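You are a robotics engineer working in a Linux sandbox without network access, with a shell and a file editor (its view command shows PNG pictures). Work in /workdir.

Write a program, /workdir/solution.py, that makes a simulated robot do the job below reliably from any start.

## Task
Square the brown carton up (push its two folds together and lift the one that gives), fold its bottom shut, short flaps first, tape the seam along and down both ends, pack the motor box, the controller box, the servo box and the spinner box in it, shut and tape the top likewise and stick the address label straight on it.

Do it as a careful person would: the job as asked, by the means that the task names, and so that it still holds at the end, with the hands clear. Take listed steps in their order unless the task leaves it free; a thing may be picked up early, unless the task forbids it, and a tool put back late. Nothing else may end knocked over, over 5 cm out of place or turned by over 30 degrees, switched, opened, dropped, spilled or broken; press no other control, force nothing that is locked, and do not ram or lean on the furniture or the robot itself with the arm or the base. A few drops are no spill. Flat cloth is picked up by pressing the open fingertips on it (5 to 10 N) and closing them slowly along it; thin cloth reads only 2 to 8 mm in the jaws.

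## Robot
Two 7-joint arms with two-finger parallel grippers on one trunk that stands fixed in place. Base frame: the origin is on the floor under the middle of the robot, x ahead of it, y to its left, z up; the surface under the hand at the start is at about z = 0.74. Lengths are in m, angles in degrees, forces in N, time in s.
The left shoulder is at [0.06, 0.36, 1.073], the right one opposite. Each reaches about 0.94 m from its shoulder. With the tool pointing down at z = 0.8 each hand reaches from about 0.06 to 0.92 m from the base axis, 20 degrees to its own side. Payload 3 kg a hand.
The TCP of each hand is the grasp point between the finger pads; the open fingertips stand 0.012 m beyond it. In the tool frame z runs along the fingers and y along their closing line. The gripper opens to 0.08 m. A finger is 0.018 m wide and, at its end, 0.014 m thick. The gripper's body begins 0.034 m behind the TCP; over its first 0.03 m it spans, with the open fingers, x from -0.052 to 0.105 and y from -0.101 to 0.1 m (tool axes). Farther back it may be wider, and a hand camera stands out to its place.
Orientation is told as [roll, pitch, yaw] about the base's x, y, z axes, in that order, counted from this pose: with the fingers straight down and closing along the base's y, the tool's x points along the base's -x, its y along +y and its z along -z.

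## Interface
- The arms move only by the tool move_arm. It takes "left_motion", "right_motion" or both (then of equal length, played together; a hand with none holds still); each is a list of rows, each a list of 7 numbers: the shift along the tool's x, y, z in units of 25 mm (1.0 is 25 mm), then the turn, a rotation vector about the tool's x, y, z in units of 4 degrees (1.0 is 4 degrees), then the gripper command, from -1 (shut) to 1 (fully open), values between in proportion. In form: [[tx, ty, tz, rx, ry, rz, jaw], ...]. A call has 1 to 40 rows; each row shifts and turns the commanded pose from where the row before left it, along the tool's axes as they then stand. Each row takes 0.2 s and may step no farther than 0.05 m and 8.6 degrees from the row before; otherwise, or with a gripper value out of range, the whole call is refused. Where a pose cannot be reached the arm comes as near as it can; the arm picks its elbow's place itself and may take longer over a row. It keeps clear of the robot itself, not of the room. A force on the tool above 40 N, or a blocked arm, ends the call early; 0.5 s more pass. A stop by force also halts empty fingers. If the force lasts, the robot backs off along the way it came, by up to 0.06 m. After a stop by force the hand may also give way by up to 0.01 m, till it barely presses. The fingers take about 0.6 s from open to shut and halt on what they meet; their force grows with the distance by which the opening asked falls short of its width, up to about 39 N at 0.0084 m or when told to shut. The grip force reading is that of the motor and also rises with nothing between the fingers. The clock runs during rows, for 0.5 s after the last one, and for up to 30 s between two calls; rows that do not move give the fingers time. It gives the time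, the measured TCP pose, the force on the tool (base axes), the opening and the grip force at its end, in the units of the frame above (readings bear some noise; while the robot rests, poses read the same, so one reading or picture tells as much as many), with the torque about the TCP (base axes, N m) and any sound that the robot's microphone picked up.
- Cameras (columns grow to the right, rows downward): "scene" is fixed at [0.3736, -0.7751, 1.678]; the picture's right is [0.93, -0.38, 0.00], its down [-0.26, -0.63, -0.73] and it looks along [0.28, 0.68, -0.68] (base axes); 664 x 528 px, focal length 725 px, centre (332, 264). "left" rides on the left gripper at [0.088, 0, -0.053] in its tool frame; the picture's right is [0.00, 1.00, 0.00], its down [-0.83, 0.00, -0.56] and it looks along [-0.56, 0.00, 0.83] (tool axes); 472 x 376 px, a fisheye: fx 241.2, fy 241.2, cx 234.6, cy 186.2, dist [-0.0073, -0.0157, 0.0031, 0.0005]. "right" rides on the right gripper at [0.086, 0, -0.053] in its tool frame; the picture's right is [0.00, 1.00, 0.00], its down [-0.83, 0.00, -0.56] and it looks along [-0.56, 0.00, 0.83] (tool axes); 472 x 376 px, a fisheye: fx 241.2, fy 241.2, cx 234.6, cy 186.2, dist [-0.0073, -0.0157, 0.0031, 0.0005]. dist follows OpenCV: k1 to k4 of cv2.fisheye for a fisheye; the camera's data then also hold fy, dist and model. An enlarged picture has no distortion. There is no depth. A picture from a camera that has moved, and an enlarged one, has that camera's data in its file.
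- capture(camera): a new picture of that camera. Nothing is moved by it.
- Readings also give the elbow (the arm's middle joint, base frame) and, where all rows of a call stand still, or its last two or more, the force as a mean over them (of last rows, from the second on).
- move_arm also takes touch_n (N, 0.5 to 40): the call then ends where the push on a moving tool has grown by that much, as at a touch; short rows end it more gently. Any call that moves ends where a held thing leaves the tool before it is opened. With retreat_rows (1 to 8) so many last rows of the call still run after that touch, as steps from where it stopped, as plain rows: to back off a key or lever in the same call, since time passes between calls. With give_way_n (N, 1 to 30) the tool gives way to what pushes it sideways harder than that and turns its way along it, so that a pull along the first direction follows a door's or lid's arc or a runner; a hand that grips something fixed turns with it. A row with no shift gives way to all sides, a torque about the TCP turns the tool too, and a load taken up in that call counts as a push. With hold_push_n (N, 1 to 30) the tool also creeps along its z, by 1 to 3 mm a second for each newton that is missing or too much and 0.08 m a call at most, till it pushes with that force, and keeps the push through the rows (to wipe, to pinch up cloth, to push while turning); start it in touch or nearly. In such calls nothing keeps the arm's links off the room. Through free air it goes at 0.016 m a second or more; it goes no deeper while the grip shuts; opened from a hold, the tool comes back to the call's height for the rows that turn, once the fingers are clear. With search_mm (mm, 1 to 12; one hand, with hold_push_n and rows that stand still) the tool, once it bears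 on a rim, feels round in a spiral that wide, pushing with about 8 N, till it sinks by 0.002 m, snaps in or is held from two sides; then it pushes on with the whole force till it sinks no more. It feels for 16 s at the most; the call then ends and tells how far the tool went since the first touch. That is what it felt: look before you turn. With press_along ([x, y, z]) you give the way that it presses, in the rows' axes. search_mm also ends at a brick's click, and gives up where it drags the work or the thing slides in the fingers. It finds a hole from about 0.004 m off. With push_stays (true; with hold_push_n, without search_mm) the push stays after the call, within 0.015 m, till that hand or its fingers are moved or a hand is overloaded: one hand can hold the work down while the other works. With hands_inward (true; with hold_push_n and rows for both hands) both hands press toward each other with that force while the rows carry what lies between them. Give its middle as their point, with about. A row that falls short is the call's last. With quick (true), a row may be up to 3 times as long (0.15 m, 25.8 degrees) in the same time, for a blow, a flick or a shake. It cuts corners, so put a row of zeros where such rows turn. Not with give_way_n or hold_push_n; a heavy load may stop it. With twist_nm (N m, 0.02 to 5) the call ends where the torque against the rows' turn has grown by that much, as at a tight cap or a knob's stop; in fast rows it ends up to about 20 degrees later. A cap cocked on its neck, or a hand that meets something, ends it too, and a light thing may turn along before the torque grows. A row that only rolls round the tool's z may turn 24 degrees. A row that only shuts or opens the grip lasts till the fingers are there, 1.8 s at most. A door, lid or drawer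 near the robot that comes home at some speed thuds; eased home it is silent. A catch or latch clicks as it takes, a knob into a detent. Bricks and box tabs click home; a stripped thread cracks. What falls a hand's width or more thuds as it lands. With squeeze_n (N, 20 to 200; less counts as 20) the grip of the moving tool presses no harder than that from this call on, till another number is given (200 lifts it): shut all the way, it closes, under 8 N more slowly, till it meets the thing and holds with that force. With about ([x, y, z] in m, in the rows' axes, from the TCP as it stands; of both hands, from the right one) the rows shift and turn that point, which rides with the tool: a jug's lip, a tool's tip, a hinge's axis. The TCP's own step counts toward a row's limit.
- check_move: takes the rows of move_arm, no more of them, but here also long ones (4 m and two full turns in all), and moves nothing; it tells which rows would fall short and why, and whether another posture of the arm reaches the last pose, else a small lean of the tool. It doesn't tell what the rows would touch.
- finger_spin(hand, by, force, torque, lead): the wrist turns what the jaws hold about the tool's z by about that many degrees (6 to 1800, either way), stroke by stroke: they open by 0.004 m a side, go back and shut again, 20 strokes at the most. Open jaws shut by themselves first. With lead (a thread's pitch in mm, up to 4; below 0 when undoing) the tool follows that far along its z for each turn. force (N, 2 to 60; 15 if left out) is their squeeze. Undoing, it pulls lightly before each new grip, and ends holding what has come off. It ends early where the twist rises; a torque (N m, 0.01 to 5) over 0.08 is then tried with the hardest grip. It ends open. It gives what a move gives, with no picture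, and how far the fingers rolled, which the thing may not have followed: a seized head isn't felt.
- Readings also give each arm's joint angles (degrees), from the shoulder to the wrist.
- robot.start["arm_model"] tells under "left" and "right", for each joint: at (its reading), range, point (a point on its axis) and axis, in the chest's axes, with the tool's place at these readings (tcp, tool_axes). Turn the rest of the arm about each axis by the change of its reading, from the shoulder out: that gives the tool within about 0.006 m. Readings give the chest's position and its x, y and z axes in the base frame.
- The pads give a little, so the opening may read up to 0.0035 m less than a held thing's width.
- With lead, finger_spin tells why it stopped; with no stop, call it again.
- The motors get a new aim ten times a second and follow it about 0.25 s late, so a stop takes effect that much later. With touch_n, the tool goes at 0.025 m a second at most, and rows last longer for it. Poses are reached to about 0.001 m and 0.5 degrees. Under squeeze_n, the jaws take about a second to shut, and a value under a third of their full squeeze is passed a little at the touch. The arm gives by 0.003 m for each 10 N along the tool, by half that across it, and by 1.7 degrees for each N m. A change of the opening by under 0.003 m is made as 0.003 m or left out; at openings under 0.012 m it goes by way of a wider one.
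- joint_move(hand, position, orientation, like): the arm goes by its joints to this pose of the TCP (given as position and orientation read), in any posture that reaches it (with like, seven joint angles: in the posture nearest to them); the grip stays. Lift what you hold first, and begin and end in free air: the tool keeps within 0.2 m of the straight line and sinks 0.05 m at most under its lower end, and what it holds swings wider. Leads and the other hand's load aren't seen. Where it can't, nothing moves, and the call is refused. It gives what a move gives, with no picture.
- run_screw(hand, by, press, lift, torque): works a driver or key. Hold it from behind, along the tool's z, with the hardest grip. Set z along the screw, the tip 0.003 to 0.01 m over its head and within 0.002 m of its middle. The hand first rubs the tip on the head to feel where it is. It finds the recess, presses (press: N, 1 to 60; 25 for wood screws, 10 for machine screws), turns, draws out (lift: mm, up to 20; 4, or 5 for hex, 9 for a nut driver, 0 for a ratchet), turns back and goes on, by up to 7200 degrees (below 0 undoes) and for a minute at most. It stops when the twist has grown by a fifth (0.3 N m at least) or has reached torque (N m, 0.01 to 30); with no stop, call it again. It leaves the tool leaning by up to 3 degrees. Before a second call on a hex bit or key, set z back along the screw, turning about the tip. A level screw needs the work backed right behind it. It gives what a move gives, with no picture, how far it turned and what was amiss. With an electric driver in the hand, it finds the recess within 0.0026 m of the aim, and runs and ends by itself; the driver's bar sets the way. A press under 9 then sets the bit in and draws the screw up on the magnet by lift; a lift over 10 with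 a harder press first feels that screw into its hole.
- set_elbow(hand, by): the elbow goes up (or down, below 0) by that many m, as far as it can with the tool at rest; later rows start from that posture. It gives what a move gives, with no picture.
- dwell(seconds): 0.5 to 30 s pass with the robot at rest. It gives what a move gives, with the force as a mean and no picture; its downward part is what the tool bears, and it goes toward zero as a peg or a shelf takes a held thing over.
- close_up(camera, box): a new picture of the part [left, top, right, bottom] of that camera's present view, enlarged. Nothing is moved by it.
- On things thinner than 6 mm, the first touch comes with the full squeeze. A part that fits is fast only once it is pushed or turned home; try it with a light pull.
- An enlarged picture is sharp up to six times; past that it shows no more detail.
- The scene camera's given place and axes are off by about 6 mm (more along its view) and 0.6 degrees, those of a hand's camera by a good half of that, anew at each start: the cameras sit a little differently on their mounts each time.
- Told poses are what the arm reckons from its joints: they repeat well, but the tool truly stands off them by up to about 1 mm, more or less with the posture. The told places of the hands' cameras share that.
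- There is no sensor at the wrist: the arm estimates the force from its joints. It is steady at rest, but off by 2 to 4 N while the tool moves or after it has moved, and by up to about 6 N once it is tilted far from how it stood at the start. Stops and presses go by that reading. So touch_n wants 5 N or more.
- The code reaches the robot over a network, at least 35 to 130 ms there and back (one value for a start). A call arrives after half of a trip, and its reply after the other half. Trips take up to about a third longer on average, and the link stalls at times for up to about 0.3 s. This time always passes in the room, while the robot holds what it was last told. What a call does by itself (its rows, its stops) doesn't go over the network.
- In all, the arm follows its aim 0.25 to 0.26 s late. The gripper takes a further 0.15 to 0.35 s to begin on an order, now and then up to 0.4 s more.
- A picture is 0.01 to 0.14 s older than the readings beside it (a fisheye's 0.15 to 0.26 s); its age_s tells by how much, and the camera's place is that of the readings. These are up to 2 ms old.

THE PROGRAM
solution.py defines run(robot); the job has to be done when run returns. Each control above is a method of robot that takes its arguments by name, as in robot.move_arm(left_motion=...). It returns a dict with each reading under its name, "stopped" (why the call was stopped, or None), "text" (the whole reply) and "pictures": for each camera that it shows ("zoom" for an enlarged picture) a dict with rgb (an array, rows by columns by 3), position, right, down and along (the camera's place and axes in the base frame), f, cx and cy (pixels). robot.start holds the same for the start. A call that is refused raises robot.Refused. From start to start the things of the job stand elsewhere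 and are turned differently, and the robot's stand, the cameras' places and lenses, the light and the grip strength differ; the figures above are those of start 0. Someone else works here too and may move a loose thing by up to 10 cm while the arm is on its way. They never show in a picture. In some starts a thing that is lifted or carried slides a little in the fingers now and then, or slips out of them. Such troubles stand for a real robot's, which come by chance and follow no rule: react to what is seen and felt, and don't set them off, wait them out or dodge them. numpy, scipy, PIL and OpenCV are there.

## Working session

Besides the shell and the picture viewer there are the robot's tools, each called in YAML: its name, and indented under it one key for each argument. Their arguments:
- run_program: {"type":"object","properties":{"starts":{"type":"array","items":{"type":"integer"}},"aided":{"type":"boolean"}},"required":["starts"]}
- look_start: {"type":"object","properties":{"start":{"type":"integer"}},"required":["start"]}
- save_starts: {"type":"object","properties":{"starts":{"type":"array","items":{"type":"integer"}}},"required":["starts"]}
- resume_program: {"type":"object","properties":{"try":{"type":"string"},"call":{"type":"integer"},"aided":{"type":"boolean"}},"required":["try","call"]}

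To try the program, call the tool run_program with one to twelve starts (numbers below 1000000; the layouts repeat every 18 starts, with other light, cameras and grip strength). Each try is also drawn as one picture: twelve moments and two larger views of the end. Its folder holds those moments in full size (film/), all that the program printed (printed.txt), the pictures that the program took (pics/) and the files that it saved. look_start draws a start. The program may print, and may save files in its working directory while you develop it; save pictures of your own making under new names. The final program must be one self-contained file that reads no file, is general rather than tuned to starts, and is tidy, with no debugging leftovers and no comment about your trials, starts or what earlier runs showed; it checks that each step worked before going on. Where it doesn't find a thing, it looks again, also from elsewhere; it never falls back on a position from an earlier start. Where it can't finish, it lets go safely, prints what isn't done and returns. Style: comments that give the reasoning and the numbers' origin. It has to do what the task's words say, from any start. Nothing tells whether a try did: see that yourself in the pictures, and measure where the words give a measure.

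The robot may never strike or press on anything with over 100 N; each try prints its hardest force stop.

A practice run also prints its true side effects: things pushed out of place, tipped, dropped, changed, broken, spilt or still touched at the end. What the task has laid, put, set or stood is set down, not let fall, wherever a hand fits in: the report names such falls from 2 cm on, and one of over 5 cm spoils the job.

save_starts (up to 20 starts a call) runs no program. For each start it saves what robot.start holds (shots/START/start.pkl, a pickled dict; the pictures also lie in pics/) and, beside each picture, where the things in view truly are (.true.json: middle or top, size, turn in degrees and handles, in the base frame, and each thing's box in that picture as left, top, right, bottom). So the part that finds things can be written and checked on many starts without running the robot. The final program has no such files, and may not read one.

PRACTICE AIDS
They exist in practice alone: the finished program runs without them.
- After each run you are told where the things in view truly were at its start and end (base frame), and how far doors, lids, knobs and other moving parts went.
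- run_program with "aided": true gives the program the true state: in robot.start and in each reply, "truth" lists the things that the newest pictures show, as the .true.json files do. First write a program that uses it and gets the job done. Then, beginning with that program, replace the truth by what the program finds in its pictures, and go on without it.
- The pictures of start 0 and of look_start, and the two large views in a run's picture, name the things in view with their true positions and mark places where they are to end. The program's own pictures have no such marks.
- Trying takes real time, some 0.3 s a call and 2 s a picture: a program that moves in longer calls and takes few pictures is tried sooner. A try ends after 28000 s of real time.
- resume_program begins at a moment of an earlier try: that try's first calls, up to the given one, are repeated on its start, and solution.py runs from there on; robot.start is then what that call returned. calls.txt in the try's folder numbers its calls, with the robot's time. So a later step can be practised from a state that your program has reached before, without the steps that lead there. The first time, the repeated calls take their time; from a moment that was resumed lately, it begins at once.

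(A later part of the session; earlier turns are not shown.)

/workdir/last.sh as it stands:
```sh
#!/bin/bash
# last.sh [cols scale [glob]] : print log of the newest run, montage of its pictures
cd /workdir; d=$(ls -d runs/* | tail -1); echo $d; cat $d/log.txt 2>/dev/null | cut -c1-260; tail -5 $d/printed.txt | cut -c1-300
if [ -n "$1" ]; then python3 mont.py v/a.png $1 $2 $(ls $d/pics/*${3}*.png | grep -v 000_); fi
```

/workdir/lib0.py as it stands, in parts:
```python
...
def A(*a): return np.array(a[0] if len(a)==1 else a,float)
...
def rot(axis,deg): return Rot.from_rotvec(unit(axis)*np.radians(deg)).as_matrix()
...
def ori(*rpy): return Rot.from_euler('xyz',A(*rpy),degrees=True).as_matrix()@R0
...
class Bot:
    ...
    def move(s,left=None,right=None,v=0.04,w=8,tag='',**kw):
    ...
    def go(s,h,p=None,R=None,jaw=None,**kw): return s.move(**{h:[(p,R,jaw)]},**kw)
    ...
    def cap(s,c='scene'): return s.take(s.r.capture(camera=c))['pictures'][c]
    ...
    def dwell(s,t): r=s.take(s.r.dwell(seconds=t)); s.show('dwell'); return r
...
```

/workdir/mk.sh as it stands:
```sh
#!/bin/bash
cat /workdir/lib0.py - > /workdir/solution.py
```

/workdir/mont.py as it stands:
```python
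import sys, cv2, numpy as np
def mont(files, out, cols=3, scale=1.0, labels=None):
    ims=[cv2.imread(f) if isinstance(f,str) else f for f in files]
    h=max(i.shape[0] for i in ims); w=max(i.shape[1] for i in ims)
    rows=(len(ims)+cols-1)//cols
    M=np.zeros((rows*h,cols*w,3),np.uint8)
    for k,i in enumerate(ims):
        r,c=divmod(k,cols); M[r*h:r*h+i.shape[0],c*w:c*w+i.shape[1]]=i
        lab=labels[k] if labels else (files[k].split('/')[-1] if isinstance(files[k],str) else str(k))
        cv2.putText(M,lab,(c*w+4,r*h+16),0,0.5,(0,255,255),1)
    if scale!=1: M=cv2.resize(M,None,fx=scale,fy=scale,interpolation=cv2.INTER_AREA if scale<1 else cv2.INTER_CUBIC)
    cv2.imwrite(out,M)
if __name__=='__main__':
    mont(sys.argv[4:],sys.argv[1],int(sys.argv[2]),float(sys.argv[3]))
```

```bash
/workdir/last.sh 3 0.9
```

```text
runs/010_start15
[1] R 603,-202,996 e0,-1,-1 F-2,0,-4 w21.8  | kb=0 kt=0 kw=178 fb=0 ft=0 lb=0 lt=0 lw=2 C557,-14,742 y-97 t0
      q [-9.2, 23.6, 3.7, 120.5, 84.5, 92.5, 16.0] [0.2601, -0.3869, 1.33]
[2] L 561,30,850 e1,1,-0 F1,1,0 w60.2  | kb=0 kt=0 kw=178 fb=0 ft=0 lb=0 lt=0 lw=2 C557,-14,742 y-97 t0
[3] L 560,30,776 e0,-0,0 F-0,-0,1 w60.2  | kb=0 kt=0 kw=178 fb=0 ft=0 lb=0 lt=0 lw=2 C557,-14,742 y-97 t0
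[4] L 561,30,762 e1,0,5 F-5,1,12 w60.2  | kb=0 kt=0 kw=178 fb=0 ft=0 lb=0 lt=0 lw=2 C557,-14,742 y-97 t0
[5] R 602,-202,958 e-0,-0,-1 F1,-0,-4 w21.8  | kb=0 kt=0 kw=178 fb=0 ft=0 lb=0 lt=0 lw=2 C557,-14,742 y-97 t0
    T [-0.37, 0.04, 0.11]
[6] R 602,-202,953 e0,-0,-1 F-1,-0,-4 w21.8  | kb=0 kt=0 kw=178 fb=0 ft=0 lb=0 lt=0 lw=2 C557,-14,742 y-97 t0
    T [-0.2, 0.31, -0.01]
[7] R 602,-202,951 e-0,-0,-0 F-2,0,-4 w21.8  | kb=0 kt=0 kw=178 fb=0 ft=0 lb=0 lt=0 lw=2 C557,-14,742 y-97 t0
    T [-0.36, 0.16, -0.04]
[8] R 603,-202,950 e1,-0,0 F-2,-0,1 w21.8  | kb=0 kt=0 kw=178 fb=0 ft=0 lb=0 lt=0 lw=2 C557,-14,742 y-97 t0
    T [-0.57, 0.17, -0.03]
[9] R 602,-202,949 e0,0,2 F-2,-1,7 w21.8  | kb=0 kt=0 kw=178 fb=0 ft=0 lb=0 lt=0 lw=2 C557,-14,742 y-97 t0
    T [-0.62, 0.13, -0.03]
[10] R 602,-202,949 e0,0,4 F-3,-1,12 w21.8  | kb=0 kt=0 kw=178 fb=0 ft=0 lb=0 lt=0 lw=2 C557,-14,742 y-97 t0
    T [-0.73, 0.03, -0.08]
[11] R 603,-201,949 e1,1,6 F-4,-1,15 w21.8  | kb=0 kt=0 kw=178 fb=0 ft=0 lb=0 lt=0 lw=2 C557,-15,742 y-97 t0
    T [-0.54, -0.17, -0.06]
[14] R 594,-202,948 e2,1,5 F2,0,11 w21.8  | kb=0 kt=0 kw=178 fb=0 ft=0 lb=0 lt=0 lw=2 C557,-14,742 y-97 t0
    T [-0.41, -0.78, 0.15]
[15] R 574,-202,948 e2,1,5 F2,-0,12 w21.8  | kb=0 kt=0 kw=178 fb=0 ft=0 lb=0 lt=0 lw=2 C557,-14,742 y-97 t0
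    T [-0.24, -0.68, 0.28]
[16] R 534,-202,948 e2,1,5 F2,-0,12 w21.8  | kb=0 kt=0 kw=178 fb=0 ft=0 lb=0 lt=0 lw=2 C558,-14,742 y-97 t0
    T [-0.39, -0.66, 0.07]
[17] R 494,-202,948 e2,0,5 F2,1,13 w21.8  | kb=0 kt=0 kw=178 fb=0 ft=0 lb=0 lt=0 lw=2 C558,-15,742 y-97 t0
    T [-0.26, -0.68, 0.27]
[19] R 492,-202,950 e0,-0,0 F1,-1,-0 w21.8  | kb=0 kt=0 kw=178 fb=0 ft=0 lb=0 lt=0 lw=2 C558,-15,742 y-97 t0
    T [-0.26, -0.02, 0.14]
[20] R 492,-202,958 e-0,0,-1 F-1,0,-6 w21.8  | kb=0 kt=0 kw=178 fb=0 ft=0 lb=0 lt=0 lw=2 C558,-15,742 y-97 t0
    T [-0.2, 0.24, 0.05]
[21] R 493,-202,969 e1,-0,-0 F-2,1,-4 w21.8  | kb=0 kt=0 kw=178 fb=0 ft=0 lb=0 lt=0 lw=2 C558,-15,742 y-97 t0
    T [-0.34, 0.19, 0.0]
[23] R 557,-202,966 e0,0,-1 F-2,-0,-4 w21.8  | kb=0 kt=0 kw=178 fb=0 ft=0 lb=0 lt=0 lw=2 C558,-15,742 y-97 t0
    T [-0.43, 0.14, 0.11]
[24] R 617,-202,943 e-1,0,-1 F-2,0,-4 w21.8  | kb=0 kt=0 kw=178 fb=0 ft=0 lb=0 lt=0 lw=2 C558,-15,742 y-97 t0
    T [-0.34, 0.13, -0.01]
[25] R 643,-202,923 e-0,0,-2 F-1,-0,-3 w21.8  | kb=0 kt=0 kw=178 fb=0 ft=0 lb=0 lt=0 lw=2 C558,-15,742 y-97 t0
    T [-0.58, -0.1, 0.05]
[26] R 665,-202,899 e-1,1,-2 F-2,-1,-3 w21.8  | kb=0 kt=0 kw=178 fb=0 ft=0 lb=0 lt=0 lw=2 C558,-15,742 y-97 t0
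    T [-0.47, -0.02, 0.09]
[27] R 685,-202,878 e1,0,4 F-0,-1,10 w21.8  | kb=0 kt=0 kw=178 fb=0 ft=0 lb=0 lt=0 lw=2 C558,-15,742 y-97 t0
    T [-0.43, 0.27, -0.04]
[29] R 683,-202,912 e-1,0,-2 F-2,-1,-4 w21.8  | kb=0 kt=0 kw=178 fb=0 ft=0 lb=0 lt=0 lw=2 C558,-15,742 y-97 t0
    T [-0.35, -0.01, 0.04]
[30] R 472,-202,1028 e0,-0,-2 F-0,-1,-5 w21.8  | kb=0 kt=0 kw=178 fb=0 ft=0 lb=0 lt=0 lw=2 C558,-15,742 y-97 t0
    T [-0.3, 0.19, 0.06]
```

View /workdir/v/a.png

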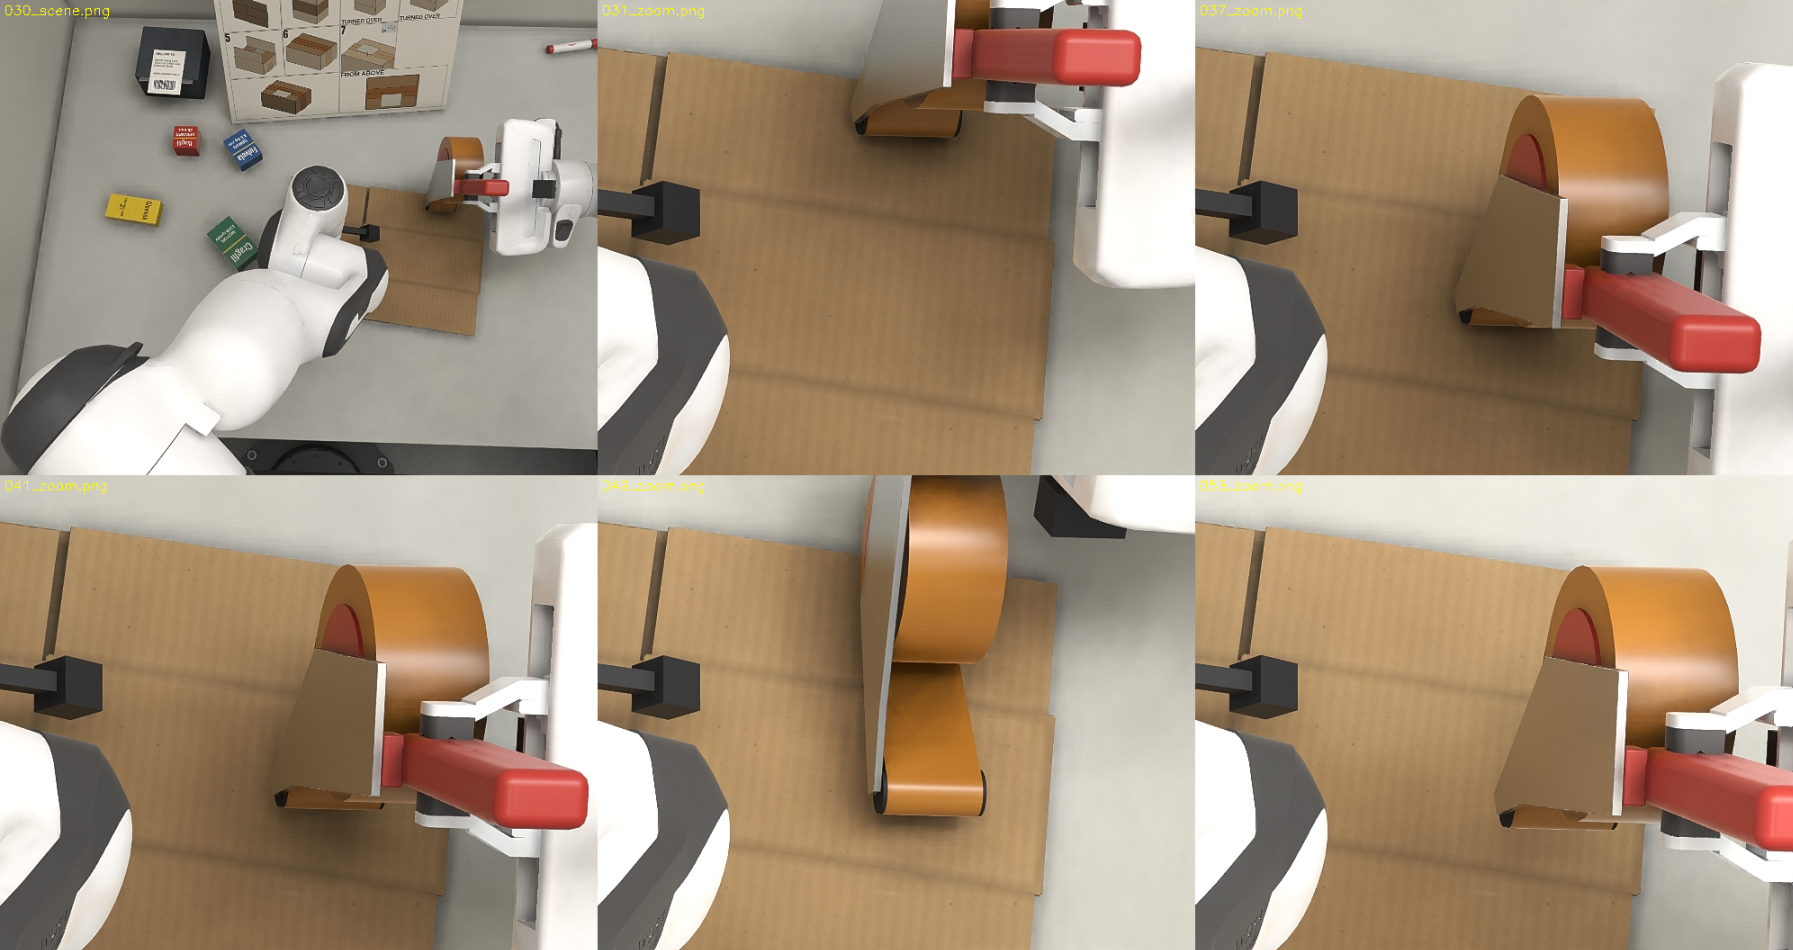

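```bash
cd /workdir
cat >> lib0.py <<'E'
def cstate(b):
    c=b.known['brown carton']; ex=rot(Z,c['yaw'])@X; C=A(c['centre']); C[2]=0.74; return C,ex,c['yaw']
def drag(b,h,mid,yaw):
    C,ex,y0=cstate(b); M=C+0.075*ex; d=(yaw-y0+180)%360-180
    R=ori(0,0,(y0+90+90+d/2)%180-90-d/2)
    b.go(h,M+0.1*Z,R,0.08); b.go(h,M+0.03*Z); b.go(h,M+0.0205*Z,v=0.005)
    b.go(h,A(*mid,0.7605),rot(Z,d)@R,v=0.015,w=3); b.go(h,A(*mid,0.86))
E
./mk.sh <<'E'
def run(robot):
    b=Bot(robot)
    drag(b,'right',(0.46,-0.155),-90)
    C,ex,yaw=cstate(b)
    lf=C-0.11*ex; rf=C+0.26*ex
    RL=rot(X,-30)@ori(0,0,-90); RR=ori(0,0,-90)
    tip=RL@A(-0.009,0,0.012); low=RL@A(0.009,0,0.012)
    pl=lf-tip; pl[2]=0.7405-low[2]
    b.move(left=[(pl-0.01*ex+0.12*Z,RL,0.03)],right=[(rf+0.02*ex+0.12*Z,RR,0.03)])
    b.move(left=[(pl-0.01*ex+0.02*Z,)],right=[(rf+0.02*ex+0.03*Z,)])
    b.move(left=[(pl-0.005*ex,)],right=[(rf+0.015*ex+0.014*Z,)],v=0.01)
    b.cap('scene')
    b.move(left=[(pl+0.005*ex,)],right=[(rf+0.002*ex+0.014*Z,)],v=0.003); b.cap('left')
    p=b.cmd['right'][0]
    for a in (4,8,15,20,30,40,50,60,70,80):
        t=np.radians(a); t0=np.radians(2)
        relax=0.007*np.clip((a-8)/22,0,1)
        b.go('right',p+(0.147*(np.cos(t)-np.cos(t0))+relax)*ex+0.147*(np.sin(t)-np.sin(t0))*Z,v=0.01)
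    b.cap('scene')
    b.go('right',b.cmd['right'][0]+0.12*ex,v=0.01)
    b.dwell(2); b.cap('scene')
E
```

```text
(no output)
```

run_program:
  starts: [15]
  aided: true

```text
start 15: the program ran to its end; ended at 31 s after 25 calls; force stops 1, the hardest at 42 N; side effects: parcel left is still touched; picture: runs/011_start15/film.png
truly, at the start (base frame, m): brown carton middle [0.557, -0.014, 0.742], turned -97.0 degrees; motor box middle [0.553, 0.176, 0.759], turned 133.0 degrees; brown carton inside top [0.515, -0.009, 0.818], turned -97.0 degrees; controller box middle [0.615, 0.366, 0.752], turned 172.0 degrees; servo box middle [0.74, 0.17, 0.755], turned 126.0 degrees; spinner box middle [0.753, 0.278, 0.76], turned 90.0 degrees; address label middle [0.868, 0.314, 0.815], turned -92.0 degrees; brown carton back wall middle [0.538, -0.163, 0.751], turned to 178.0 degrees (shut 90.0, open 0.0); brown carton back top flap middle [0.624, -0.174, 0.751], turned to 0.0 degrees (shut 90.0, open 0.0); brown carton back bottom flap middle [0.452, -0.152, 0.751], turned to 0.0 degrees (shut 90.0, open 0.0); brown carton front top flap middle [0.643, -0.025, 0.742], turned to 0.0 degrees (shut 90.0, open 0.0); brown carton left wall middle [0.561, 0.021, 0.748], turned to 2.0 degrees (shut 90.0, open 0.0); brown carton front bottom flap middle [0.471, -0.003, 0.742], turned to 0.0 degrees (shut 90.0, open 0.0); brown carton left top flap middle [0.643, 0.01, 0.748], turned to 0.0 degrees (shut 90.0, open 0.0); brown carton left bottom flap middle [0.48, 0.031, 0.748], turned to 0.0 degrees (shut 90.0, open 0.0); red tape gun middle [0.641, -0.413, 0.769], turned 35.0 degrees
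truly, at the end (base frame, m): brown carton middle [0.467, -0.054, 0.742], turned -90.0 degrees; motor box middle [0.553, 0.176, 0.759], turned 133.0 degrees; brown carton inside top [0.425, -0.053, 0.818], turned -90.0 degrees; controller box middle [0.615, 0.366, 0.752], turned 172.0 degrees; servo box middle [0.74, 0.17, 0.755], turned 126.0 degrees; spinner box middle [0.753, 0.278, 0.76], turned 90.0 degrees; address label middle [0.868, 0.314, 0.815], turned -92.0 degrees; brown carton left wall middle [0.468, -0.018, 0.748], turned to 2.0 degrees (shut 90.0, open 0.0); brown carton left bottom flap middle [0.385, -0.018, 0.748], turned to 0.0 degrees (shut 90.0, open 0.0); brown carton left top flap middle [0.55, -0.019, 0.748], turned to 0.0 degrees (shut 90.0, open 0.0); brown carton front bottom flap middle [0.381, -0.053, 0.742], turned to 0.0 degrees (shut 90.0, open 0.0); brown carton front top flap middle [0.554, -0.054, 0.742], turned to 0.0 degrees (shut 90.0, open 0.0); brown carton back wall middle [0.466, -0.203, 0.751], turned to 178.0 degrees (shut 90.0, open 0.0); brown carton back top flap middle [0.553, -0.204, 0.751], turned to 0.4 degrees (shut 90.0, open 0.0); brown carton back bottom flap middle [0.38, -0.203, 0.751], turned to 0.4 degrees (shut 90.0, open 0.0); red tape gun middle [0.641, -0.413, 0.769], turned 35.0 degrees
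truly, parts that move: brown carton back wall turns from 90 (shut) to 0 (open) degrees: 178 at the start, 178 to 178 on the way, 178 at the end; brown carton back top flap turns from 90 (shut) to 0 (open) degrees: 0 at the start, 0 to 0.4 on the way, 0.4 at the end; brown carton back bottom flap turns from 90 (shut) to 0 (open) degrees: 0 at the start, 0 to 0.4 on the way, 0.4 at the end; brown carton front top flap turns from 90 (shut) to 0 (open) degrees: 0 at the start, 0 to 0 on the way, 0 at the end; brown carton left wall turns from 90 (shut) to 0 (open) degrees: 2 at the start, 2 to 2 on the way, 2 at the end; brown carton front bottom flap turns from 90 (shut) to 0 (open) degrees: 0 at the start, 0 to 0.1 on the way, 0 at the end; brown carton left top flap turns from 90 (shut) to 0 (open) degrees: 0 at the start, 0 to 0 on the way, 0 at the end; brown carton left bottom flap turns from 90 (shut) to 0 (open) degrees: 0 at the start, 0 to 0 on the way, 0 at the end
```

```bash
/workdir/last.sh 4 0.7
```

```text
runs/011_start15
[1] R 547,-88,840 e-1,1,-0 F1,-2,-1 w80.0  | kb=0 kt=0 kw=178 fb=0 ft=0 lb=0 lt=0 lw=2 C557,-14,742 y-97 t0
[2] R 548,-88,770 e0,0,0 F1,-1,0 w80.0  | kb=0 kt=0 kw=178 fb=0 ft=0 lb=0 lt=0 lw=2 C557,-14,742 y-97 t0
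[3] R 548,-88,765 e0,-0,4 F-4,-3,11 w80.0  | kb=0 kt=0 kw=178 fb=0 ft=0 lb=0 lt=0 lw=2 C557,-14,742 y-97 t0
[4] R 463,-153,765 e3,2,4 F5,3,10 w80.0  | kb=0 kt=0 kw=178 fb=0 ft=0 lb=0 lt=0 lw=2 C467,-75,742 y-90 t0
[5] R 460,-155,860 e-0,-0,-0 F-0,0,-2 w80.0  | kb=0 kt=0 kw=178 fb=0 ft=0 lb=0 lt=0 lw=2 C465,-76,742 y-90 t0
[6] L 465,58,875 e0,0,-0 F-2,-2,0 w29.4 R 465,-356,860 e0,0,0 F0,-1,-2 w30.4  | kb=0 kt=0 kw=178 fb=0 ft=0 lb=0 lt=0 lw=2 C465,-76,742 y-90 t0
[7] L 464,58,776 e-1,0,0 F1,-1,2 w29.4 R 465,-356,770 e-0,0,0 F1,-1,0 w30.4  | kb=0 kt=0 kw=178 fb=0 ft=0 lb=0 lt=0 lw=2 C465,-76,742 y-90 t0
[8] L 465,54,755 e0,1,-0 F-0,-3,2 w29.4 R 465,-350,754 e0,1,0 F0,-1,-0 w30.4  | kb=0 kt=0 kw=178 fb=0 ft=0 lb=0 lt=0 lw=2 C465,-76,742 y-90 t0
[10] L 465,46,756 e0,3,1 F1,4,4 w29.4 R 465,-340,754 e-0,-2,0 F2,-7,-2 w30.4  | kb=0 kt=0 kw=178 fb=0 ft=0 lb=0 lt=0 lw=2 C466,-72,742 y-90 t0
[12] R 464,-340,759 e-1,-2,-0 F1,-7,-2 w30.4  | kb=0 kt=0 kw=178 fb=0 ft=0 lb=0 lt=0 lw=2 C465,-72,743 y-91 t1
[13] R 465,-339,769 e-0,-2,-0 F2,-10,-2 w30.4  | kb=0 kt=0 kw=178 fb=0 ft=0 lb=0 lt=0 lw=2 C466,-71,746 y-90 t2
[14] R 465,-337,787 e-0,-2,0 F1,-8,-2 w30.4  | kb=0 kt=0 kw=178 fb=0 ft=0 lb=0 lt=0 lw=2 C466,-71,751 y-90 t5
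[15] R 465,-336,799 e-0,-3,0 F2,-9,-1 w30.4  | kb=0 kt=0 kw=178 fb=0 ft=0 lb=0 lt=0 lw=2 C466,-70,755 y-90 t7
[16] R 465,-330,823 e0,-4,0 F0,-16,1 w30.4  | kb=0 kt=0 kw=178 fb=0 ft=0 lb=0 lt=0 lw=2 C466,-67,762 y-90 t11
[17] R 466,-318,846 e1,-8,2 F2,-26,4 w30.4  | kb=0 kt=0 kw=178 fb=0 ft=0 lb=0 lt=0 lw=2 C466,-60,769 y-91 t14
[18] R 465,-306,862 e0,-13,1 F1,-0,0 w30.4 STOP row 3 (right hand): the force on the tool passed its limit at 42 stops so far: 1, the hardest at 42 N | kb=0 kt=0 kw=178 fb=0 ft=0 lb=0 lt=0 lw=2 C467,-53,742 y-90 t0
[19] R 465,-272,877 e0,-0,1 F0,-1,-2 w30.4  stops so far: 1, the hardest at 42 N | kb=0 kt=0 kw=178 fb=0 ft=0 lb=0 lt=0 lw=2 C467,-53,742 y-90 t0
[20] R 465,-249,887 e-0,-1,0 F1,-2,-0 w30.4  stops so far: 1, the hardest at 42 N | kb=0 kt=0 kw=178 fb=0 ft=0 lb=0 lt=0 lw=2 C467,-53,742 y-90 t0
[21] R 465,-224,894 e0,-0,1 F-0,-2,-1 w30.4  stops so far: 1, the hardest at 42 N | kb=0 kt=0 kw=178 fb=0 ft=0 lb=0 lt=0 lw=2 C467,-54,742 y-90 t0
[23] R 465,-344,894 e0,-1,0 F1,1,0 w30.4  stops so far: 1, the hardest at 42 N | kb=0 kt=0 kw=178 fb=0 ft=0 lb=0 lt=0 lw=2 C467,-54,742 y-90 t0
[24]dwell L 468,57,760 e3,14,5 F-0,-2,5 w29.4 R 465,-344,894 e0,-0,1 F1,0,-1 w30.4  stops so far: 1, the hardest at 42 N | kb=0 kt=0 kw=178 fb=0 ft=0 lb=0 lt=0 lw=2 C467,-54,742 y-90 t0
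```

View /workdir/v/a.png

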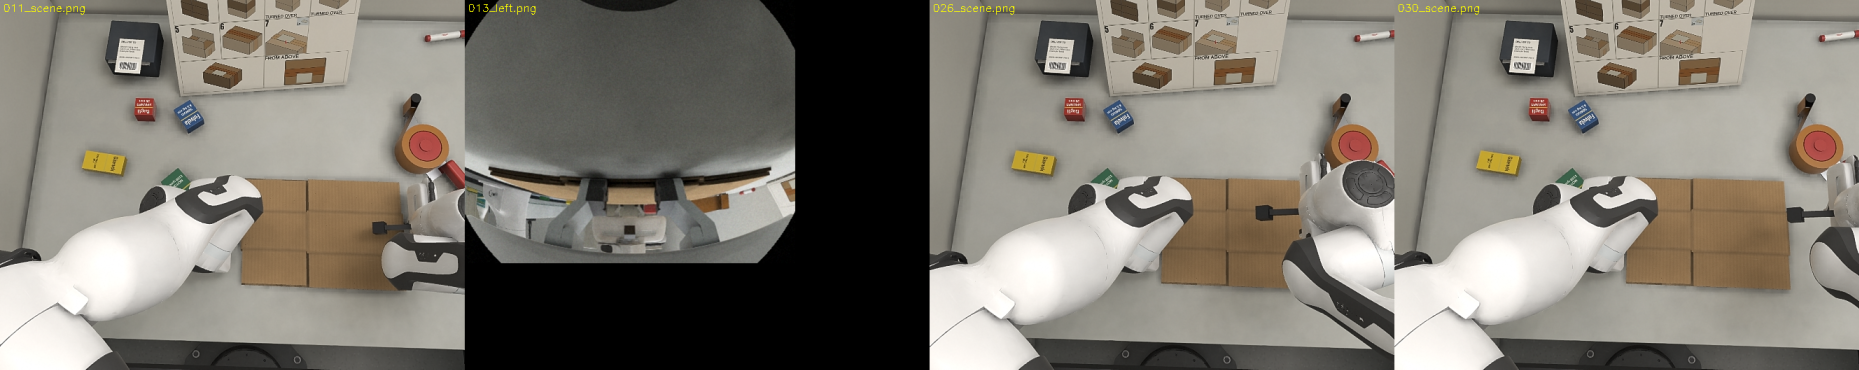

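```bash
cd /workdir; ./mk.sh <<'E'
def run(robot):
    b=Bot(robot)
    C,ex,yaw=cstate(b)
    lf=C-0.11*ex; rf=C+0.26*ex
    R=ori(0,0,-90)
    def stop(beta,x):
        RL=rot(X,-beta)@R
        tip=RL@A(-0.009,0,0.012); low=RL@A(0.009,0,0.012)
        pl=lf-tip+x*ex; pl[2]=0.741-low[2]
        return pl,RL
    b.move(left=[(stop(0,-0.01)[0]+0.1*Z,R,0.03)],right=[(rf+0.02*ex+0.12*Z,R,0.03)])
    b.move(left=[(stop(0,-0.01)[0]+0.02*Z,)],right=[(rf+0.02*ex+0.03*Z,)])
    b.move(left=[stop(0,-0.005)],right=[(rf+0.015*ex+0.014*Z,)],v=0.01)
    b.move(left=[stop(0,0.008)],right=[(rf-0.001*ex+0.014*Z,)],v=0.003)
    p=b.cmd['right'][0]
    for a in (4,8,15,20,30,40,50,60,70,80):
        t=np.radians(a); t0=np.radians(2)
        relax=0.008*np.clip((a-8)/22,0,1)
        b.move(right=[(p+(0.147*(np.cos(t)-np.cos(t0))+relax)*ex+0.147*(np.sin(t)-np.sin(t0))*Z,)],left=[stop(np.clip(a-40,0,32),0.008-relax)],v=0.01,w=3)
    b.cap('scene')
    b.go('right',b.cmd['right'][0]+0.12*ex,v=0.01)
    b.dwell(2); b.cap('scene')
E
```

```text
(no output)
```

resume_program:
  try: "011_start15"
  call: 5
  aided: true

```text
start 15: the program ran to its end; ended at 32 s after 18 calls; force stops 0; side effects: none; picture: runs/012_start15/film.png
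truly, at the start (base frame, m): brown carton middle [0.557, -0.014, 0.742], turned -97.0 degrees; motor box middle [0.553, 0.176, 0.759], turned 133.0 degrees; brown carton inside top [0.515, -0.009, 0.818], turned -97.0 degrees; controller box middle [0.615, 0.366, 0.752], turned 172.0 degrees; servo box middle [0.74, 0.17, 0.755], turned 126.0 degrees; spinner box middle [0.753, 0.278, 0.76], turned 90.0 degrees; address label middle [0.868, 0.314, 0.815], turned -92.0 degrees; brown carton back wall middle [0.538, -0.163, 0.751], turned to 178.0 degrees (shut 90.0, open 0.0); brown carton back top flap middle [0.624, -0.174, 0.751], turned to 0.0 degrees (shut 90.0, open 0.0); brown carton back bottom flap middle [0.452, -0.152, 0.751], turned to 0.0 degrees (shut 90.0, open 0.0); brown carton front top flap middle [0.643, -0.025, 0.742], turned to 0.0 degrees (shut 90.0, open 0.0); brown carton left wall middle [0.561, 0.021, 0.748], turned to 2.0 degrees (shut 90.0, open 0.0); brown carton front bottom flap middle [0.471, -0.003, 0.742], turned to 0.0 degrees (shut 90.0, open 0.0); brown carton left top flap middle [0.643, 0.01, 0.748], turned to 0.0 degrees (shut 90.0, open 0.0); brown carton left bottom flap middle [0.48, 0.031, 0.748], turned to 0.0 degrees (shut 90.0, open 0.0); red tape gun middle [0.641, -0.413, 0.769], turned 35.0 degrees
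truly, at the end (base frame, m): brown carton middle [0.466, -0.079, 0.742], turned -89.0 degrees; motor box middle [0.553, 0.176, 0.759], turned 133.0 degrees; brown carton inside top [0.424, -0.079, 0.818], turned -89.0 degrees; controller box middle [0.615, 0.366, 0.752], turned 172.0 degrees; servo box middle [0.74, 0.17, 0.755], turned 126.0 degrees; spinner box middle [0.753, 0.278, 0.76], turned 90.0 degrees; address label middle [0.868, 0.314, 0.815], turned -92.0 degrees; brown carton left wall middle [0.466, -0.035, 0.778], turned to 25.6 degrees (shut 90.0, open 0.0); brown carton left bottom flap middle [0.383, -0.036, 0.778], turned to 0.0 degrees (shut 90.0, open 0.0); brown carton left top flap middle [0.548, -0.035, 0.778], turned to 0.0 degrees (shut 90.0, open 0.0); brown carton back wall middle [0.468, -0.214, 0.81], turned to 154.4 degrees (shut 90.0, open 0.0); brown carton front bottom flap middle [0.38, -0.08, 0.742], turned to 0.1 degrees (shut 90.0, open 0.0); brown carton front top flap middle [0.552, -0.078, 0.742], turned to 0.3 degrees (shut 90.0, open 0.0); brown carton back bottom flap middle [0.381, -0.215, 0.81], turned to 0.0 degrees (shut 90.0, open 0.0); brown carton back top flap middle [0.554, -0.213, 0.81], turned to 0.0 degrees (shut 90.0, open 0.0); red tape gun middle [0.641, -0.413, 0.769], turned 35.0 degrees
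truly, parts that move: brown carton back wall turns from 90 (shut) to 0 (open) degrees: 178 at the start, 96.9 to 178 on the way, 154.4 at the end; brown carton back top flap turns from 90 (shut) to 0 (open) degrees: 0 at the start, 0 to 0 on the way, 0 at the end; brown carton back bottom flap turns from 90 (shut) to 0 (open) degrees: 0 at the start, 0 to 0 on the way, 0 at the end; brown carton front top flap turns from 90 (shut) to 0 (open) degrees: 0 at the start, 0 to 0.3 on the way, 0.3 at the end; brown carton left wall turns from 90 (shut) to 0 (open) degrees: 2 at the start, 2 to 83.1 on the way, 25.6 at the end; brown carton front bottom flap turns from 90 (shut) to 0 (open) degrees: 0 at the start, 0 to 0.1 on the way, 0.1 at the end; brown carton left top flap turns from 90 (shut) to 0 (open) degrees: 0 at the start, 0 to 0 on the way, 0 at the end; brown carton left bottom flap turns from 90 (shut) to 0 (open) degrees: 0 at the start, 0 to 0 on the way, 0 at the end
```

```bash
/workdir/last.sh 2 0.8
```

```text
runs/012_start15
[1] L 464,53,852 e-1,0,-1 F-2,-1,0 w29.4 R 466,-356,860 e1,0,-0 F2,0,-0 w30.4  | kb=0 kt=0 kw=178 fb=0 ft=0 lb=0 lt=0 lw=2 C465,-76,742 y-90 t0
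[2] L 465,53,773 e0,-0,-0 F1,0,2 w29.4 R 467,-356,770 e2,0,-0 F0,-1,-1 w30.4  | kb=0 kt=0 kw=178 fb=0 ft=0 lb=0 lt=0 lw=2 C465,-76,742 y-90 t0
[3] L 465,48,753 e0,-0,-0 F0,-2,3 w29.4 R 467,-350,754 e2,1,0 F1,-0,-0 w30.4  | kb=0 kt=0 kw=178 fb=0 ft=0 lb=0 lt=0 lw=2 C465,-76,742 y-90 t0
[4] L 465,43,752 e0,8,-1 F-2,22,7 w29.4 R 467,-343,754 e2,-8,0 F-1,-25,-0 w30.4  | kb=0 kt=0 kw=178 fb=0 ft=0 lb=0 lt=0 lw=2 C466,-75,742 y-90 t0
[5] L 465,43,752 e0,8,-1 F-2,22,7 w29.4 R 466,-342,759 e1,-7,-0 F0,-26,-2 w30.4  | kb=0 kt=0 kw=176 fb=0 ft=0 lb=0 lt=0 lw=3 C466,-75,742 y-90 t0
[6] L 465,44,752 e0,9,-1 F-1,22,6 w29.4 R 466,-341,769 e1,-8,-0 F2,-22,0 w30.4  | kb=0 kt=0 kw=172 fb=0 ft=0 lb=0 lt=0 lw=7 C466,-75,742 y-90 t0
[7] L 465,44,753 e0,7,-0 F-0,16,4 w29.4 R 467,-338,788 e2,-5,1 F2,-19,0 w30.4  | kb=0 kt=0 kw=165 fb=0 ft=0 lb=0 lt=0 lw=14 C466,-75,742 y-90 t0
[8] L 465,44,753 e0,5,-0 F-2,13,3 w29.4 R 467,-334,800 e2,-4,1 F3,-15,1 w30.4  | kb=0 kt=0 kw=160 fb=0 ft=0 lb=0 lt=0 lw=20 C466,-75,742 y-90 t0
[9] L 465,45,752 e0,2,-1 F-1,5,1 w29.4 R 466,-325,822 e1,-2,-0 F1,-9,0 w30.4  | kb=0 kt=0 kw=150 fb=0 ft=0 lb=0 lt=0 lw=29 C465,-75,742 y-90 t0
[10] L 465,45,752 e0,2,-1 F-1,6,2 w29.4 R 466,-310,845 e1,-1,1 F1,-9,3 w30.4  | kb=0 kt=0 kw=140 fb=0 ft=0 lb=0 lt=0 lw=39 C465,-75,742 y-90 t0
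[11] L 465,47,754 e-0,2,-1 F-3,5,3 w29.4 R 467,-293,862 e2,-2,1 F1,-8,4 w30.4  | kb=0 kt=0 kw=130 fb=0 ft=0 lb=0 lt=0 lw=49 C465,-74,743 y-90 t1
[12] L 464,48,755 e-1,1,-0 F-1,3,1 w29.4 R 466,-270,876 e1,-1,0 F1,-4,-1 w30.4  | kb=0 kt=0 kw=118 fb=0 ft=0 lb=0 lt=0 lw=61 C465,-74,745 y-90 t2
[13] L 464,47,756 e-1,-0,-0 F1,-0,2 w29.4 R 466,-247,887 e1,-0,-0 F0,-4,0 w30.4  | kb=0 kt=0 kw=107 fb=0 ft=0 lb=0 lt=0 lw=73 C465,-75,746 y-90 t2
[14] L 465,48,756 e-0,0,-0 F1,-0,-0 w29.4 R 465,-221,894 e0,0,-0 F1,-3,-0 w30.4  | kb=0 kt=0 kw=96 fb=0 ft=0 lb=0 lt=0 lw=83 C465,-75,747 y-90 t2
[16] R 467,-342,894 e2,0,-0 F1,1,-0 w30.4  | kb=0 kw=154 fb=0 ft=0 lb=0 lt=0 lw=25 rt=0 rw=25 C466,-79,742 y-89 t0
[17]dwell L 464,48,756 e-1,-0,-0 F0,-2,1 w29.4 R 467,-341,893 e2,0,-0 F1,1,-0 w30.4  | kb=0 kw=154 fb=0 ft=0 lb=0 lt=0 lw=25 rt=0 rw=25 C466,-79,742 y-89 t0
```

View /workdir/v/a.png

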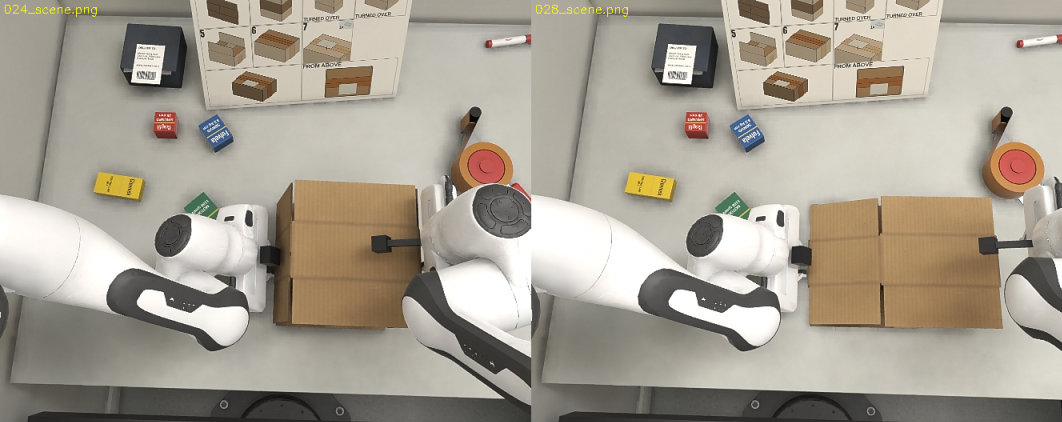

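```bash
cd /workdir; tail -7 runs/012_start15/calls.txt; ./mk.sh <<'E'
def run(robot):
    b=Bot(robot)
    C,ex,yaw=cstate(b)
    B=C+0.11*ex+0.003*Z
    p=b.cmd['right'][0]
    b.go('right',p-0.045*Z,touch_n=6,v=0.01)
    b.go('right',b.cmd['right'][0]-0.002*Z)
    p=b.cmd['right'][0]; t0=np.radians(b.truth['brown carton left wall']['now'])
    b.move(left=[(b.cmd['left'][0]-0.03*ex+0.02*Z,),(b.cmd['left'][0]-0.1*ex+0.2*Z,)])
    for a in (90,100,110,120,130,140,120,100,90,80,70):
        t=np.radians(a)
        b.go('right',p+(0.147*(np.cos(t)-np.cos(t0)))*ex+0.147*(np.sin(t)-np.sin(t0))*Z,v=0.01)
        if a==140: b.cap('scene')
    b.go('right',b.cmd['right'][0]+0.12*ex+0.05*Z,v=0.01)
    b.dwell(2); b.cap('scene');b.dwell(20)
E
```

```text
17 23.3 s move_arm
18 24.7 s move_arm
19 25.9 s move_arm
20 26.0 s capture
21 29.0 s move_arm
22 31.6 s dwell
23 31.7 s capture
```

resume_program:
  try: "012_start15"
  call: 19
  aided: true

```text
start 15: the program ran to its end; ended at 74 s after 19 calls; force stops 1, the hardest at 48 N; side effects: none; picture: runs/013_start15/film.png
truly, at the start (base frame, m): brown carton middle [0.557, -0.014, 0.742], turned -97.0 degrees; motor box middle [0.553, 0.176, 0.759], turned 133.0 degrees; brown carton inside top [0.515, -0.009, 0.818], turned -97.0 degrees; controller box middle [0.615, 0.366, 0.752], turned 172.0 degrees; servo box middle [0.74, 0.17, 0.755], turned 126.0 degrees; spinner box middle [0.753, 0.278, 0.76], turned 90.0 degrees; address label middle [0.868, 0.314, 0.815], turned -92.0 degrees; brown carton back wall middle [0.538, -0.163, 0.751], turned to 178.0 degrees (shut 90.0, open 0.0); brown carton back top flap middle [0.624, -0.174, 0.751], turned to 0.0 degrees (shut 90.0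, open 0.0); brown carton back bottom flap middle [0.452, -0.152, 0.751], turned to 0.0 degrees (shut 90.0, open 0.0); brown carton front top flap middle [0.643, -0.025, 0.742], turned to 0.0 degrees (shut 90.0, open 0.0); brown carton left wall middle [0.561, 0.021, 0.748], turned to 2.0 degrees (shut 90.0, open 0.0); brown carton front bottom flap middle [0.471, -0.003, 0.742], turned to 0.0 degrees (shut 90.0, open 0.0); brown carton left top flap middle [0.643, 0.01, 0.748], turned to 0.0 degrees (shut 90.0, open 0.0); brown carton left bottom flap middle [0.48, 0.031, 0.748], turned to 0.0 degrees (shut 90.0, open 0.0); red tape gun middle [0.641, -0.413, 0.769], turned 35.0 degrees
truly, at the end (base frame, m): brown carton middle [0.465, 0.042, 0.742], turned -90.0 degrees; motor box middle [0.556, 0.197, 0.759], turned 127.0 degrees; brown carton inside top [0.423, 0.042, 0.818], turned -90.0 degrees; controller box middle [0.615, 0.366, 0.752], turned 172.0 degrees; servo box middle [0.74, 0.17, 0.755], turned 126.0 degrees; spinner box middle [0.753, 0.278, 0.76], turned 90.0 degrees; address label middle [0.868, 0.314, 0.815], turned -92.0 degrees; brown carton left wall middle [0.465, 0.082, 0.769], turned to 18.0 degrees (shut 90.0, open 0.0); brown carton left bottom flap middle [0.383, 0.081, 0.769], turned to 0.0 degrees (shut 90.0, open 0.0); brown carton left top flap middle [0.547, 0.082, 0.769], turned to 0.1 degrees (shut 90.0, open 0.0); brown carton front bottom flap middle [0.379, 0.042, 0.742], turned to 0.1 degrees (shut 90.0, open 0.0); brown carton front top flap middle [0.551, 0.043, 0.742], turned to 0.1 degrees (shut 90.0, open 0.0); brown carton back wall middle [0.466, -0.1, 0.792], turned to 162.0 degrees (shut 90.0, open 0.0); brown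 carton back bottom flap middle [0.379, -0.1, 0.792], turned to 0.0 degrees (shut 90.0, open 0.0); brown carton back top flap middle [0.552, -0.1, 0.792], turned to 0.0 degrees (shut 90.0, open 0.0); brown carton right wall middle [0.466, -0.14, 0.765], turned to 18.0 degrees (shut 90.0, open 0.0)
truly, parts that move: brown carton back wall turns from 90 (shut) to 0 (open) degrees: 178 at the start, 96.3 to 178 on the way, 162 at the end; brown carton back top flap turns from 90 (shut) to 0 (open) degrees: 0 at the start, 0 to 0 on the way, 0 at the end; brown carton back bottom flap turns from 90 (shut) to 0 (open) degrees: 0 at the start, 0 to 0 on the way, 0 at the end; brown carton front top flap turns from 90 (shut) to 0 (open) degrees: 0 at the start, 0 to 0.1 on the way, 0.1 at the end; brown carton left wall turns from 90 (shut) to 0 (open) degrees: 2 at the start, 2 to 83.7 on the way, 18 at the end; brown carton front bottom flap turns from 90 (shut) to 0 (open) degrees: 0 at the start, 0 to 0.1 on the way, 0.1 at the end; brown carton left top flap turns from 90 (shut) to 0 (open) degrees: 0 at the start, 0 to 0.1 on the way, 0.1 at the end; brown carton left bottom flap turns from 90 (shut) to 0 (open) degrees: 0 at the start, 0 to 0 on the way, 0 at the end
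```

```bash
/workdir/last.sh 2 0.8
```

```text
runs/013_start15
[1] R 466,-222,861 e0,-1,12 F1,-2,1 w30.4 STOP row 5 (right hand): the force on the tool changed by as much as  | kb=0 kt=0 kw=96 fb=0 ft=0 lb=0 lt=0 lw=83 C465,-75,747 y-90 t3
[2] R 466,-221,861 e0,0,2 F-0,-3,5 w30.4  | kb=0 kt=0 kw=96 fb=0 ft=0 lb=0 lt=0 lw=83 C465,-75,747 y-90 t3
[3] L 462,74,817 e-3,-74,-139 F0,-0,2 w29.4 STOP row 4 (left hand): the arm was blocked; the commanded pose is no the left forearm leant on something, up to 135 N hardest press of base, trunk or arm so far: 79 N stops so far: 1 | kb=0 kt=0 kw=134 fb=0 ft=0 lb=
[4] R 466,-207,860 e0,-1,0 F-0,-11,3 w30.4  hardest press of base, trunk or arm so far: 79 N stops so far: 1 | kb=0 kt=0 kw=136 fb=0 ft=0 lb=0 lt=0 lw=43 C465,19,742 y-90 t0
[5] R 466,-199,861 e1,-19,3 F-0,-1,-2 w30.4 STOP row 3 (right hand): the force on the tool passed its limit at 48 the left forearm leant on something, up to 27 N hardest press of base, trunk or arm so far: 79 N stops so far: 2, the hardest at 48 N | kb=0 kt=0 
[6] R 466,-193,858 e0,-37,8 F0,-0,-0 w30.4 STOP row 3 (left hand): the arm was blocked (forearm on something out the left forearm leant on something, up to 83 N hardest press of base, trunk or arm so far: 79 N stops so far: 3, the hardest at 48 N | kb=0 kt=0 k
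[7] R 465,-132,840 e-0,0,-0 F1,-1,-0 w30.4  the left forearm leant on something, up to 21 N hardest press of base, trunk or arm so far: 79 N stops so far: 3, the hardest at 48 N | kb=0 kt=0 kw=148 fb=0 ft=0 lb=0 lt=0 lw=32 C465,38,742 y-90 t0
[8] R 466,-111,826 e0,0,0 F1,-2,0 w30.4  the left forearm leant on something, up to 22 N hardest press of base, trunk or arm so far: 79 N stops so far: 3, the hardest at 48 N | kb=0 kt=0 kw=154 fb=0 ft=0 lb=0 lt=0 lw=25 C465,40,742 y-90 t0
[9] R 466,-93,807 e0,0,-0 F0,-1,0 w30.4  the left forearm leant on something, up to 22 N hardest press of base, trunk or arm so far: 79 N stops so far: 3, the hardest at 48 N | kb=0 kt=0 kw=162 fb=0 ft=0 lb=0 lt=0 lw=18 C465,42,742 y-90 t0
[11] R 467,-132,840 e1,0,0 F0,0,-1 w30.4  the left forearm leant on something, up to 23 N hardest press of base, trunk or arm so far: 79 N stops so far: 3, the hardest at 48 N | kb=0 kt=0 kw=162 fb=0 ft=0 lb=0 lt=0 lw=18 C465,42,742 y-90 t0
[12] R 466,-179,858 e0,1,0 F0,-1,-2 w30.4  the left forearm leant on something, up to 22 N hardest press of base, trunk or arm so far: 79 N stops so far: 3, the hardest at 48 N | kb=0 kt=0 kw=162 fb=0 ft=0 lb=0 lt=0 lw=18 C465,42,742 y-90 t0
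[13] R 466,-204,859 e-0,2,-0 F1,1,-1 w30.4  the left forearm leant on something, up to 22 N hardest press of base, trunk or arm so far: 79 N stops so far: 3, the hardest at 48 N | kb=0 kt=0 kw=162 fb=0 ft=0 lb=0 lt=0 lw=18 C465,42,742 y-90 t0
[14] R 466,-230,858 e-0,2,0 F0,1,-1 w30.4  the left forearm leant on something, up to 22 N hardest press of base, trunk or arm so far: 79 N stops so far: 3, the hardest at 48 N | kb=0 kt=0 kw=162 fb=0 ft=0 lb=0 lt=0 lw=18 C465,42,742 y-90 t0
[15] R 466,-255,850 e-0,1,-1 F0,0,0 w30.4  the left forearm leant on something, up to 21 N hardest press of base, trunk or arm so far: 79 N stops so far: 3, the hardest at 48 N | kb=0 kt=0 kw=162 fb=0 ft=0 lb=0 lt=0 lw=18 C465,42,742 y-90 t0
[16] R 465,-375,900 e-1,1,-1 F2,0,-2 w30.4  the left forearm leant on something, up to 23 N hardest press of base, trunk or arm so far: 79 N stops so far: 3, the hardest at 48 N | kb=0 kt=0 kw=162 fb=0 ft=0 lb=0 lt=0 lw=18 C465,42,742 y-90 t0
[17]dwell L 464,87,820 e2,13,3 F0,-2,0 w29.4 R 465,-375,900 e-1,1,-1 F2,0,-2 w30.4  the left forearm leant on something, up to 19 N hardest press of base, trunk or arm so far: 79 N stops so far: 3, the hardest at 48 N | kb=0 kt=0 kw=162 fb=0 ft=0 lb=0 lt=0 lw=
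[19]dwell L 464,87,820 e2,13,3 F0,-2,0 w29.4 R 465,-375,900 e-1,1,-1 F2,-0,-2 w30.4  the left forearm leant on something, up to 19 N hardest press of base, trunk or arm so far: 79 N stops so far: 3, the hardest at 48 N | kb=0 kt=0 kw=162 fb=0 ft=0 lb=0 lt=0 lw
```

View /workdir/v/a.png

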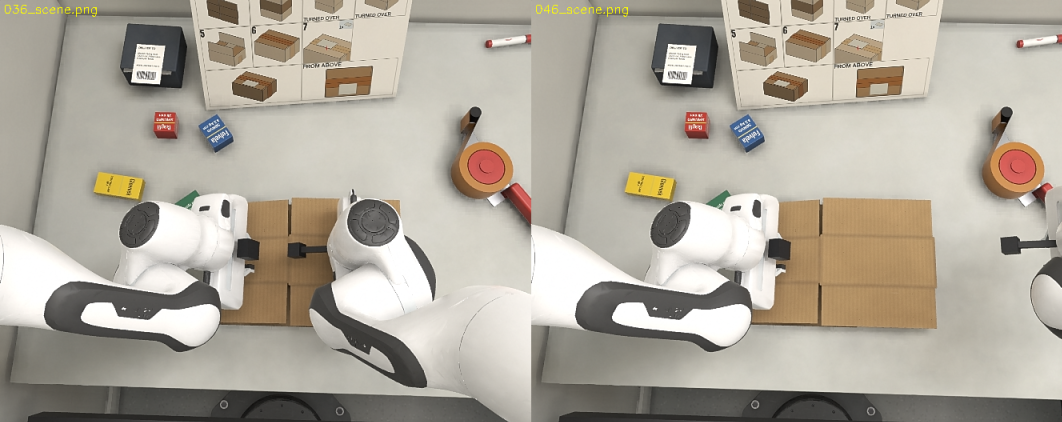

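```bash
cd /workdir; cat > /tmp/o.py <<'E'
import pickle,glob,sys,cv2,numpy as np,json
sys.path.insert(0,'/workdir')
from mont import mont
def proj(pic,P):
    d=P-pic['position']; x,y,z=d@pic['right'],d@pic['down'],d@pic['along']
    if pic.get('model')=='fisheye':
        r=np.hypot(x,y)+1e-12; t=np.arctan2(r,z); k=pic['dist']; td=t*(1+k[0]*t**2+k[1]*t**4+k[2]*t**6+k[3]*t**8)
        return pic['cx']+pic['f']*td*x/r,pic['cy']+pic['fy']*td*y/r
    return pic['cx']+pic['f']*x/z,pic['cy']+pic['f']*y/z
ims=[]; s=330
for i in range(18):
    d=pickle.load(open(f'/workdir/shots/{i}/start.pkl','rb')); pic=d['pictures']['scene']
    yy,xx=np.meshgrid(np.arange(0.8,-0.7,-1/s),np.arange(1.25,0.15,-1/s))
    P=np.dstack([xx,yy,0*xx+0.74]); im=0
    for c in ('right','left','scene'):
        pic=d['pictures'][c]
        u,v=proj(pic,P); a=cv2.remap(pic['rgb'][...,::-1].copy(),u.astype('f4'),v.astype('f4'),1)
        im=np.where(a.sum(2,keepdims=True)>0,a,im).astype('u1')
    for k in np.arange(0.2,1.25,0.1): cv2.line(im,(0,int((1.25-k)*s)),(999,int((1.25-k)*s)),(255,0,0) if abs(k-0.3)>.01 else (0,0,255),1)
    for k in np.arange(-0.6,0.8,0.2): cv2.line(im,(int((0.8-k)*s),0),(int((0.8-k)*s),999),(255,0,0) if abs(k-0.6)>.01 and abs(k)>.01 else (0,0,255),1)
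    ims.append(im)
mont(ims,'/workdir/v/a.png',4,1)
E
python3 /tmp/o.py; grep -h "blocked" runs/013_start15/log.txt | head -2
```

```text
[3] L 462,74,817 e-3,-74,-139 F0,-0,2 w29.4 STOP row 4 (left hand): the arm was blocked; the commanded pose is no the left forearm leant on something, up to 135 N hardest press of base, trunk or arm so far: 79 N stops so far: 1 | kb=0 kt=0 kw=134 fb=0 ft=0 lb=0 lt=0 lw=45 C464,5,742 y-90 t0
[6] R 466,-193,858 e0,-37,8 F0,-0,-0 w30.4 STOP row 3 (left hand): the arm was blocked (forearm on something out the left forearm leant on something, up to 83 N hardest press of base, trunk or arm so far: 79 N stops so far: 3, the hardest at 48 N | kb=0 kt=0 kw=146 fb=0 ft=0 lb=0 lt=0 lw=33 C465,38,742 y-90 t0
```

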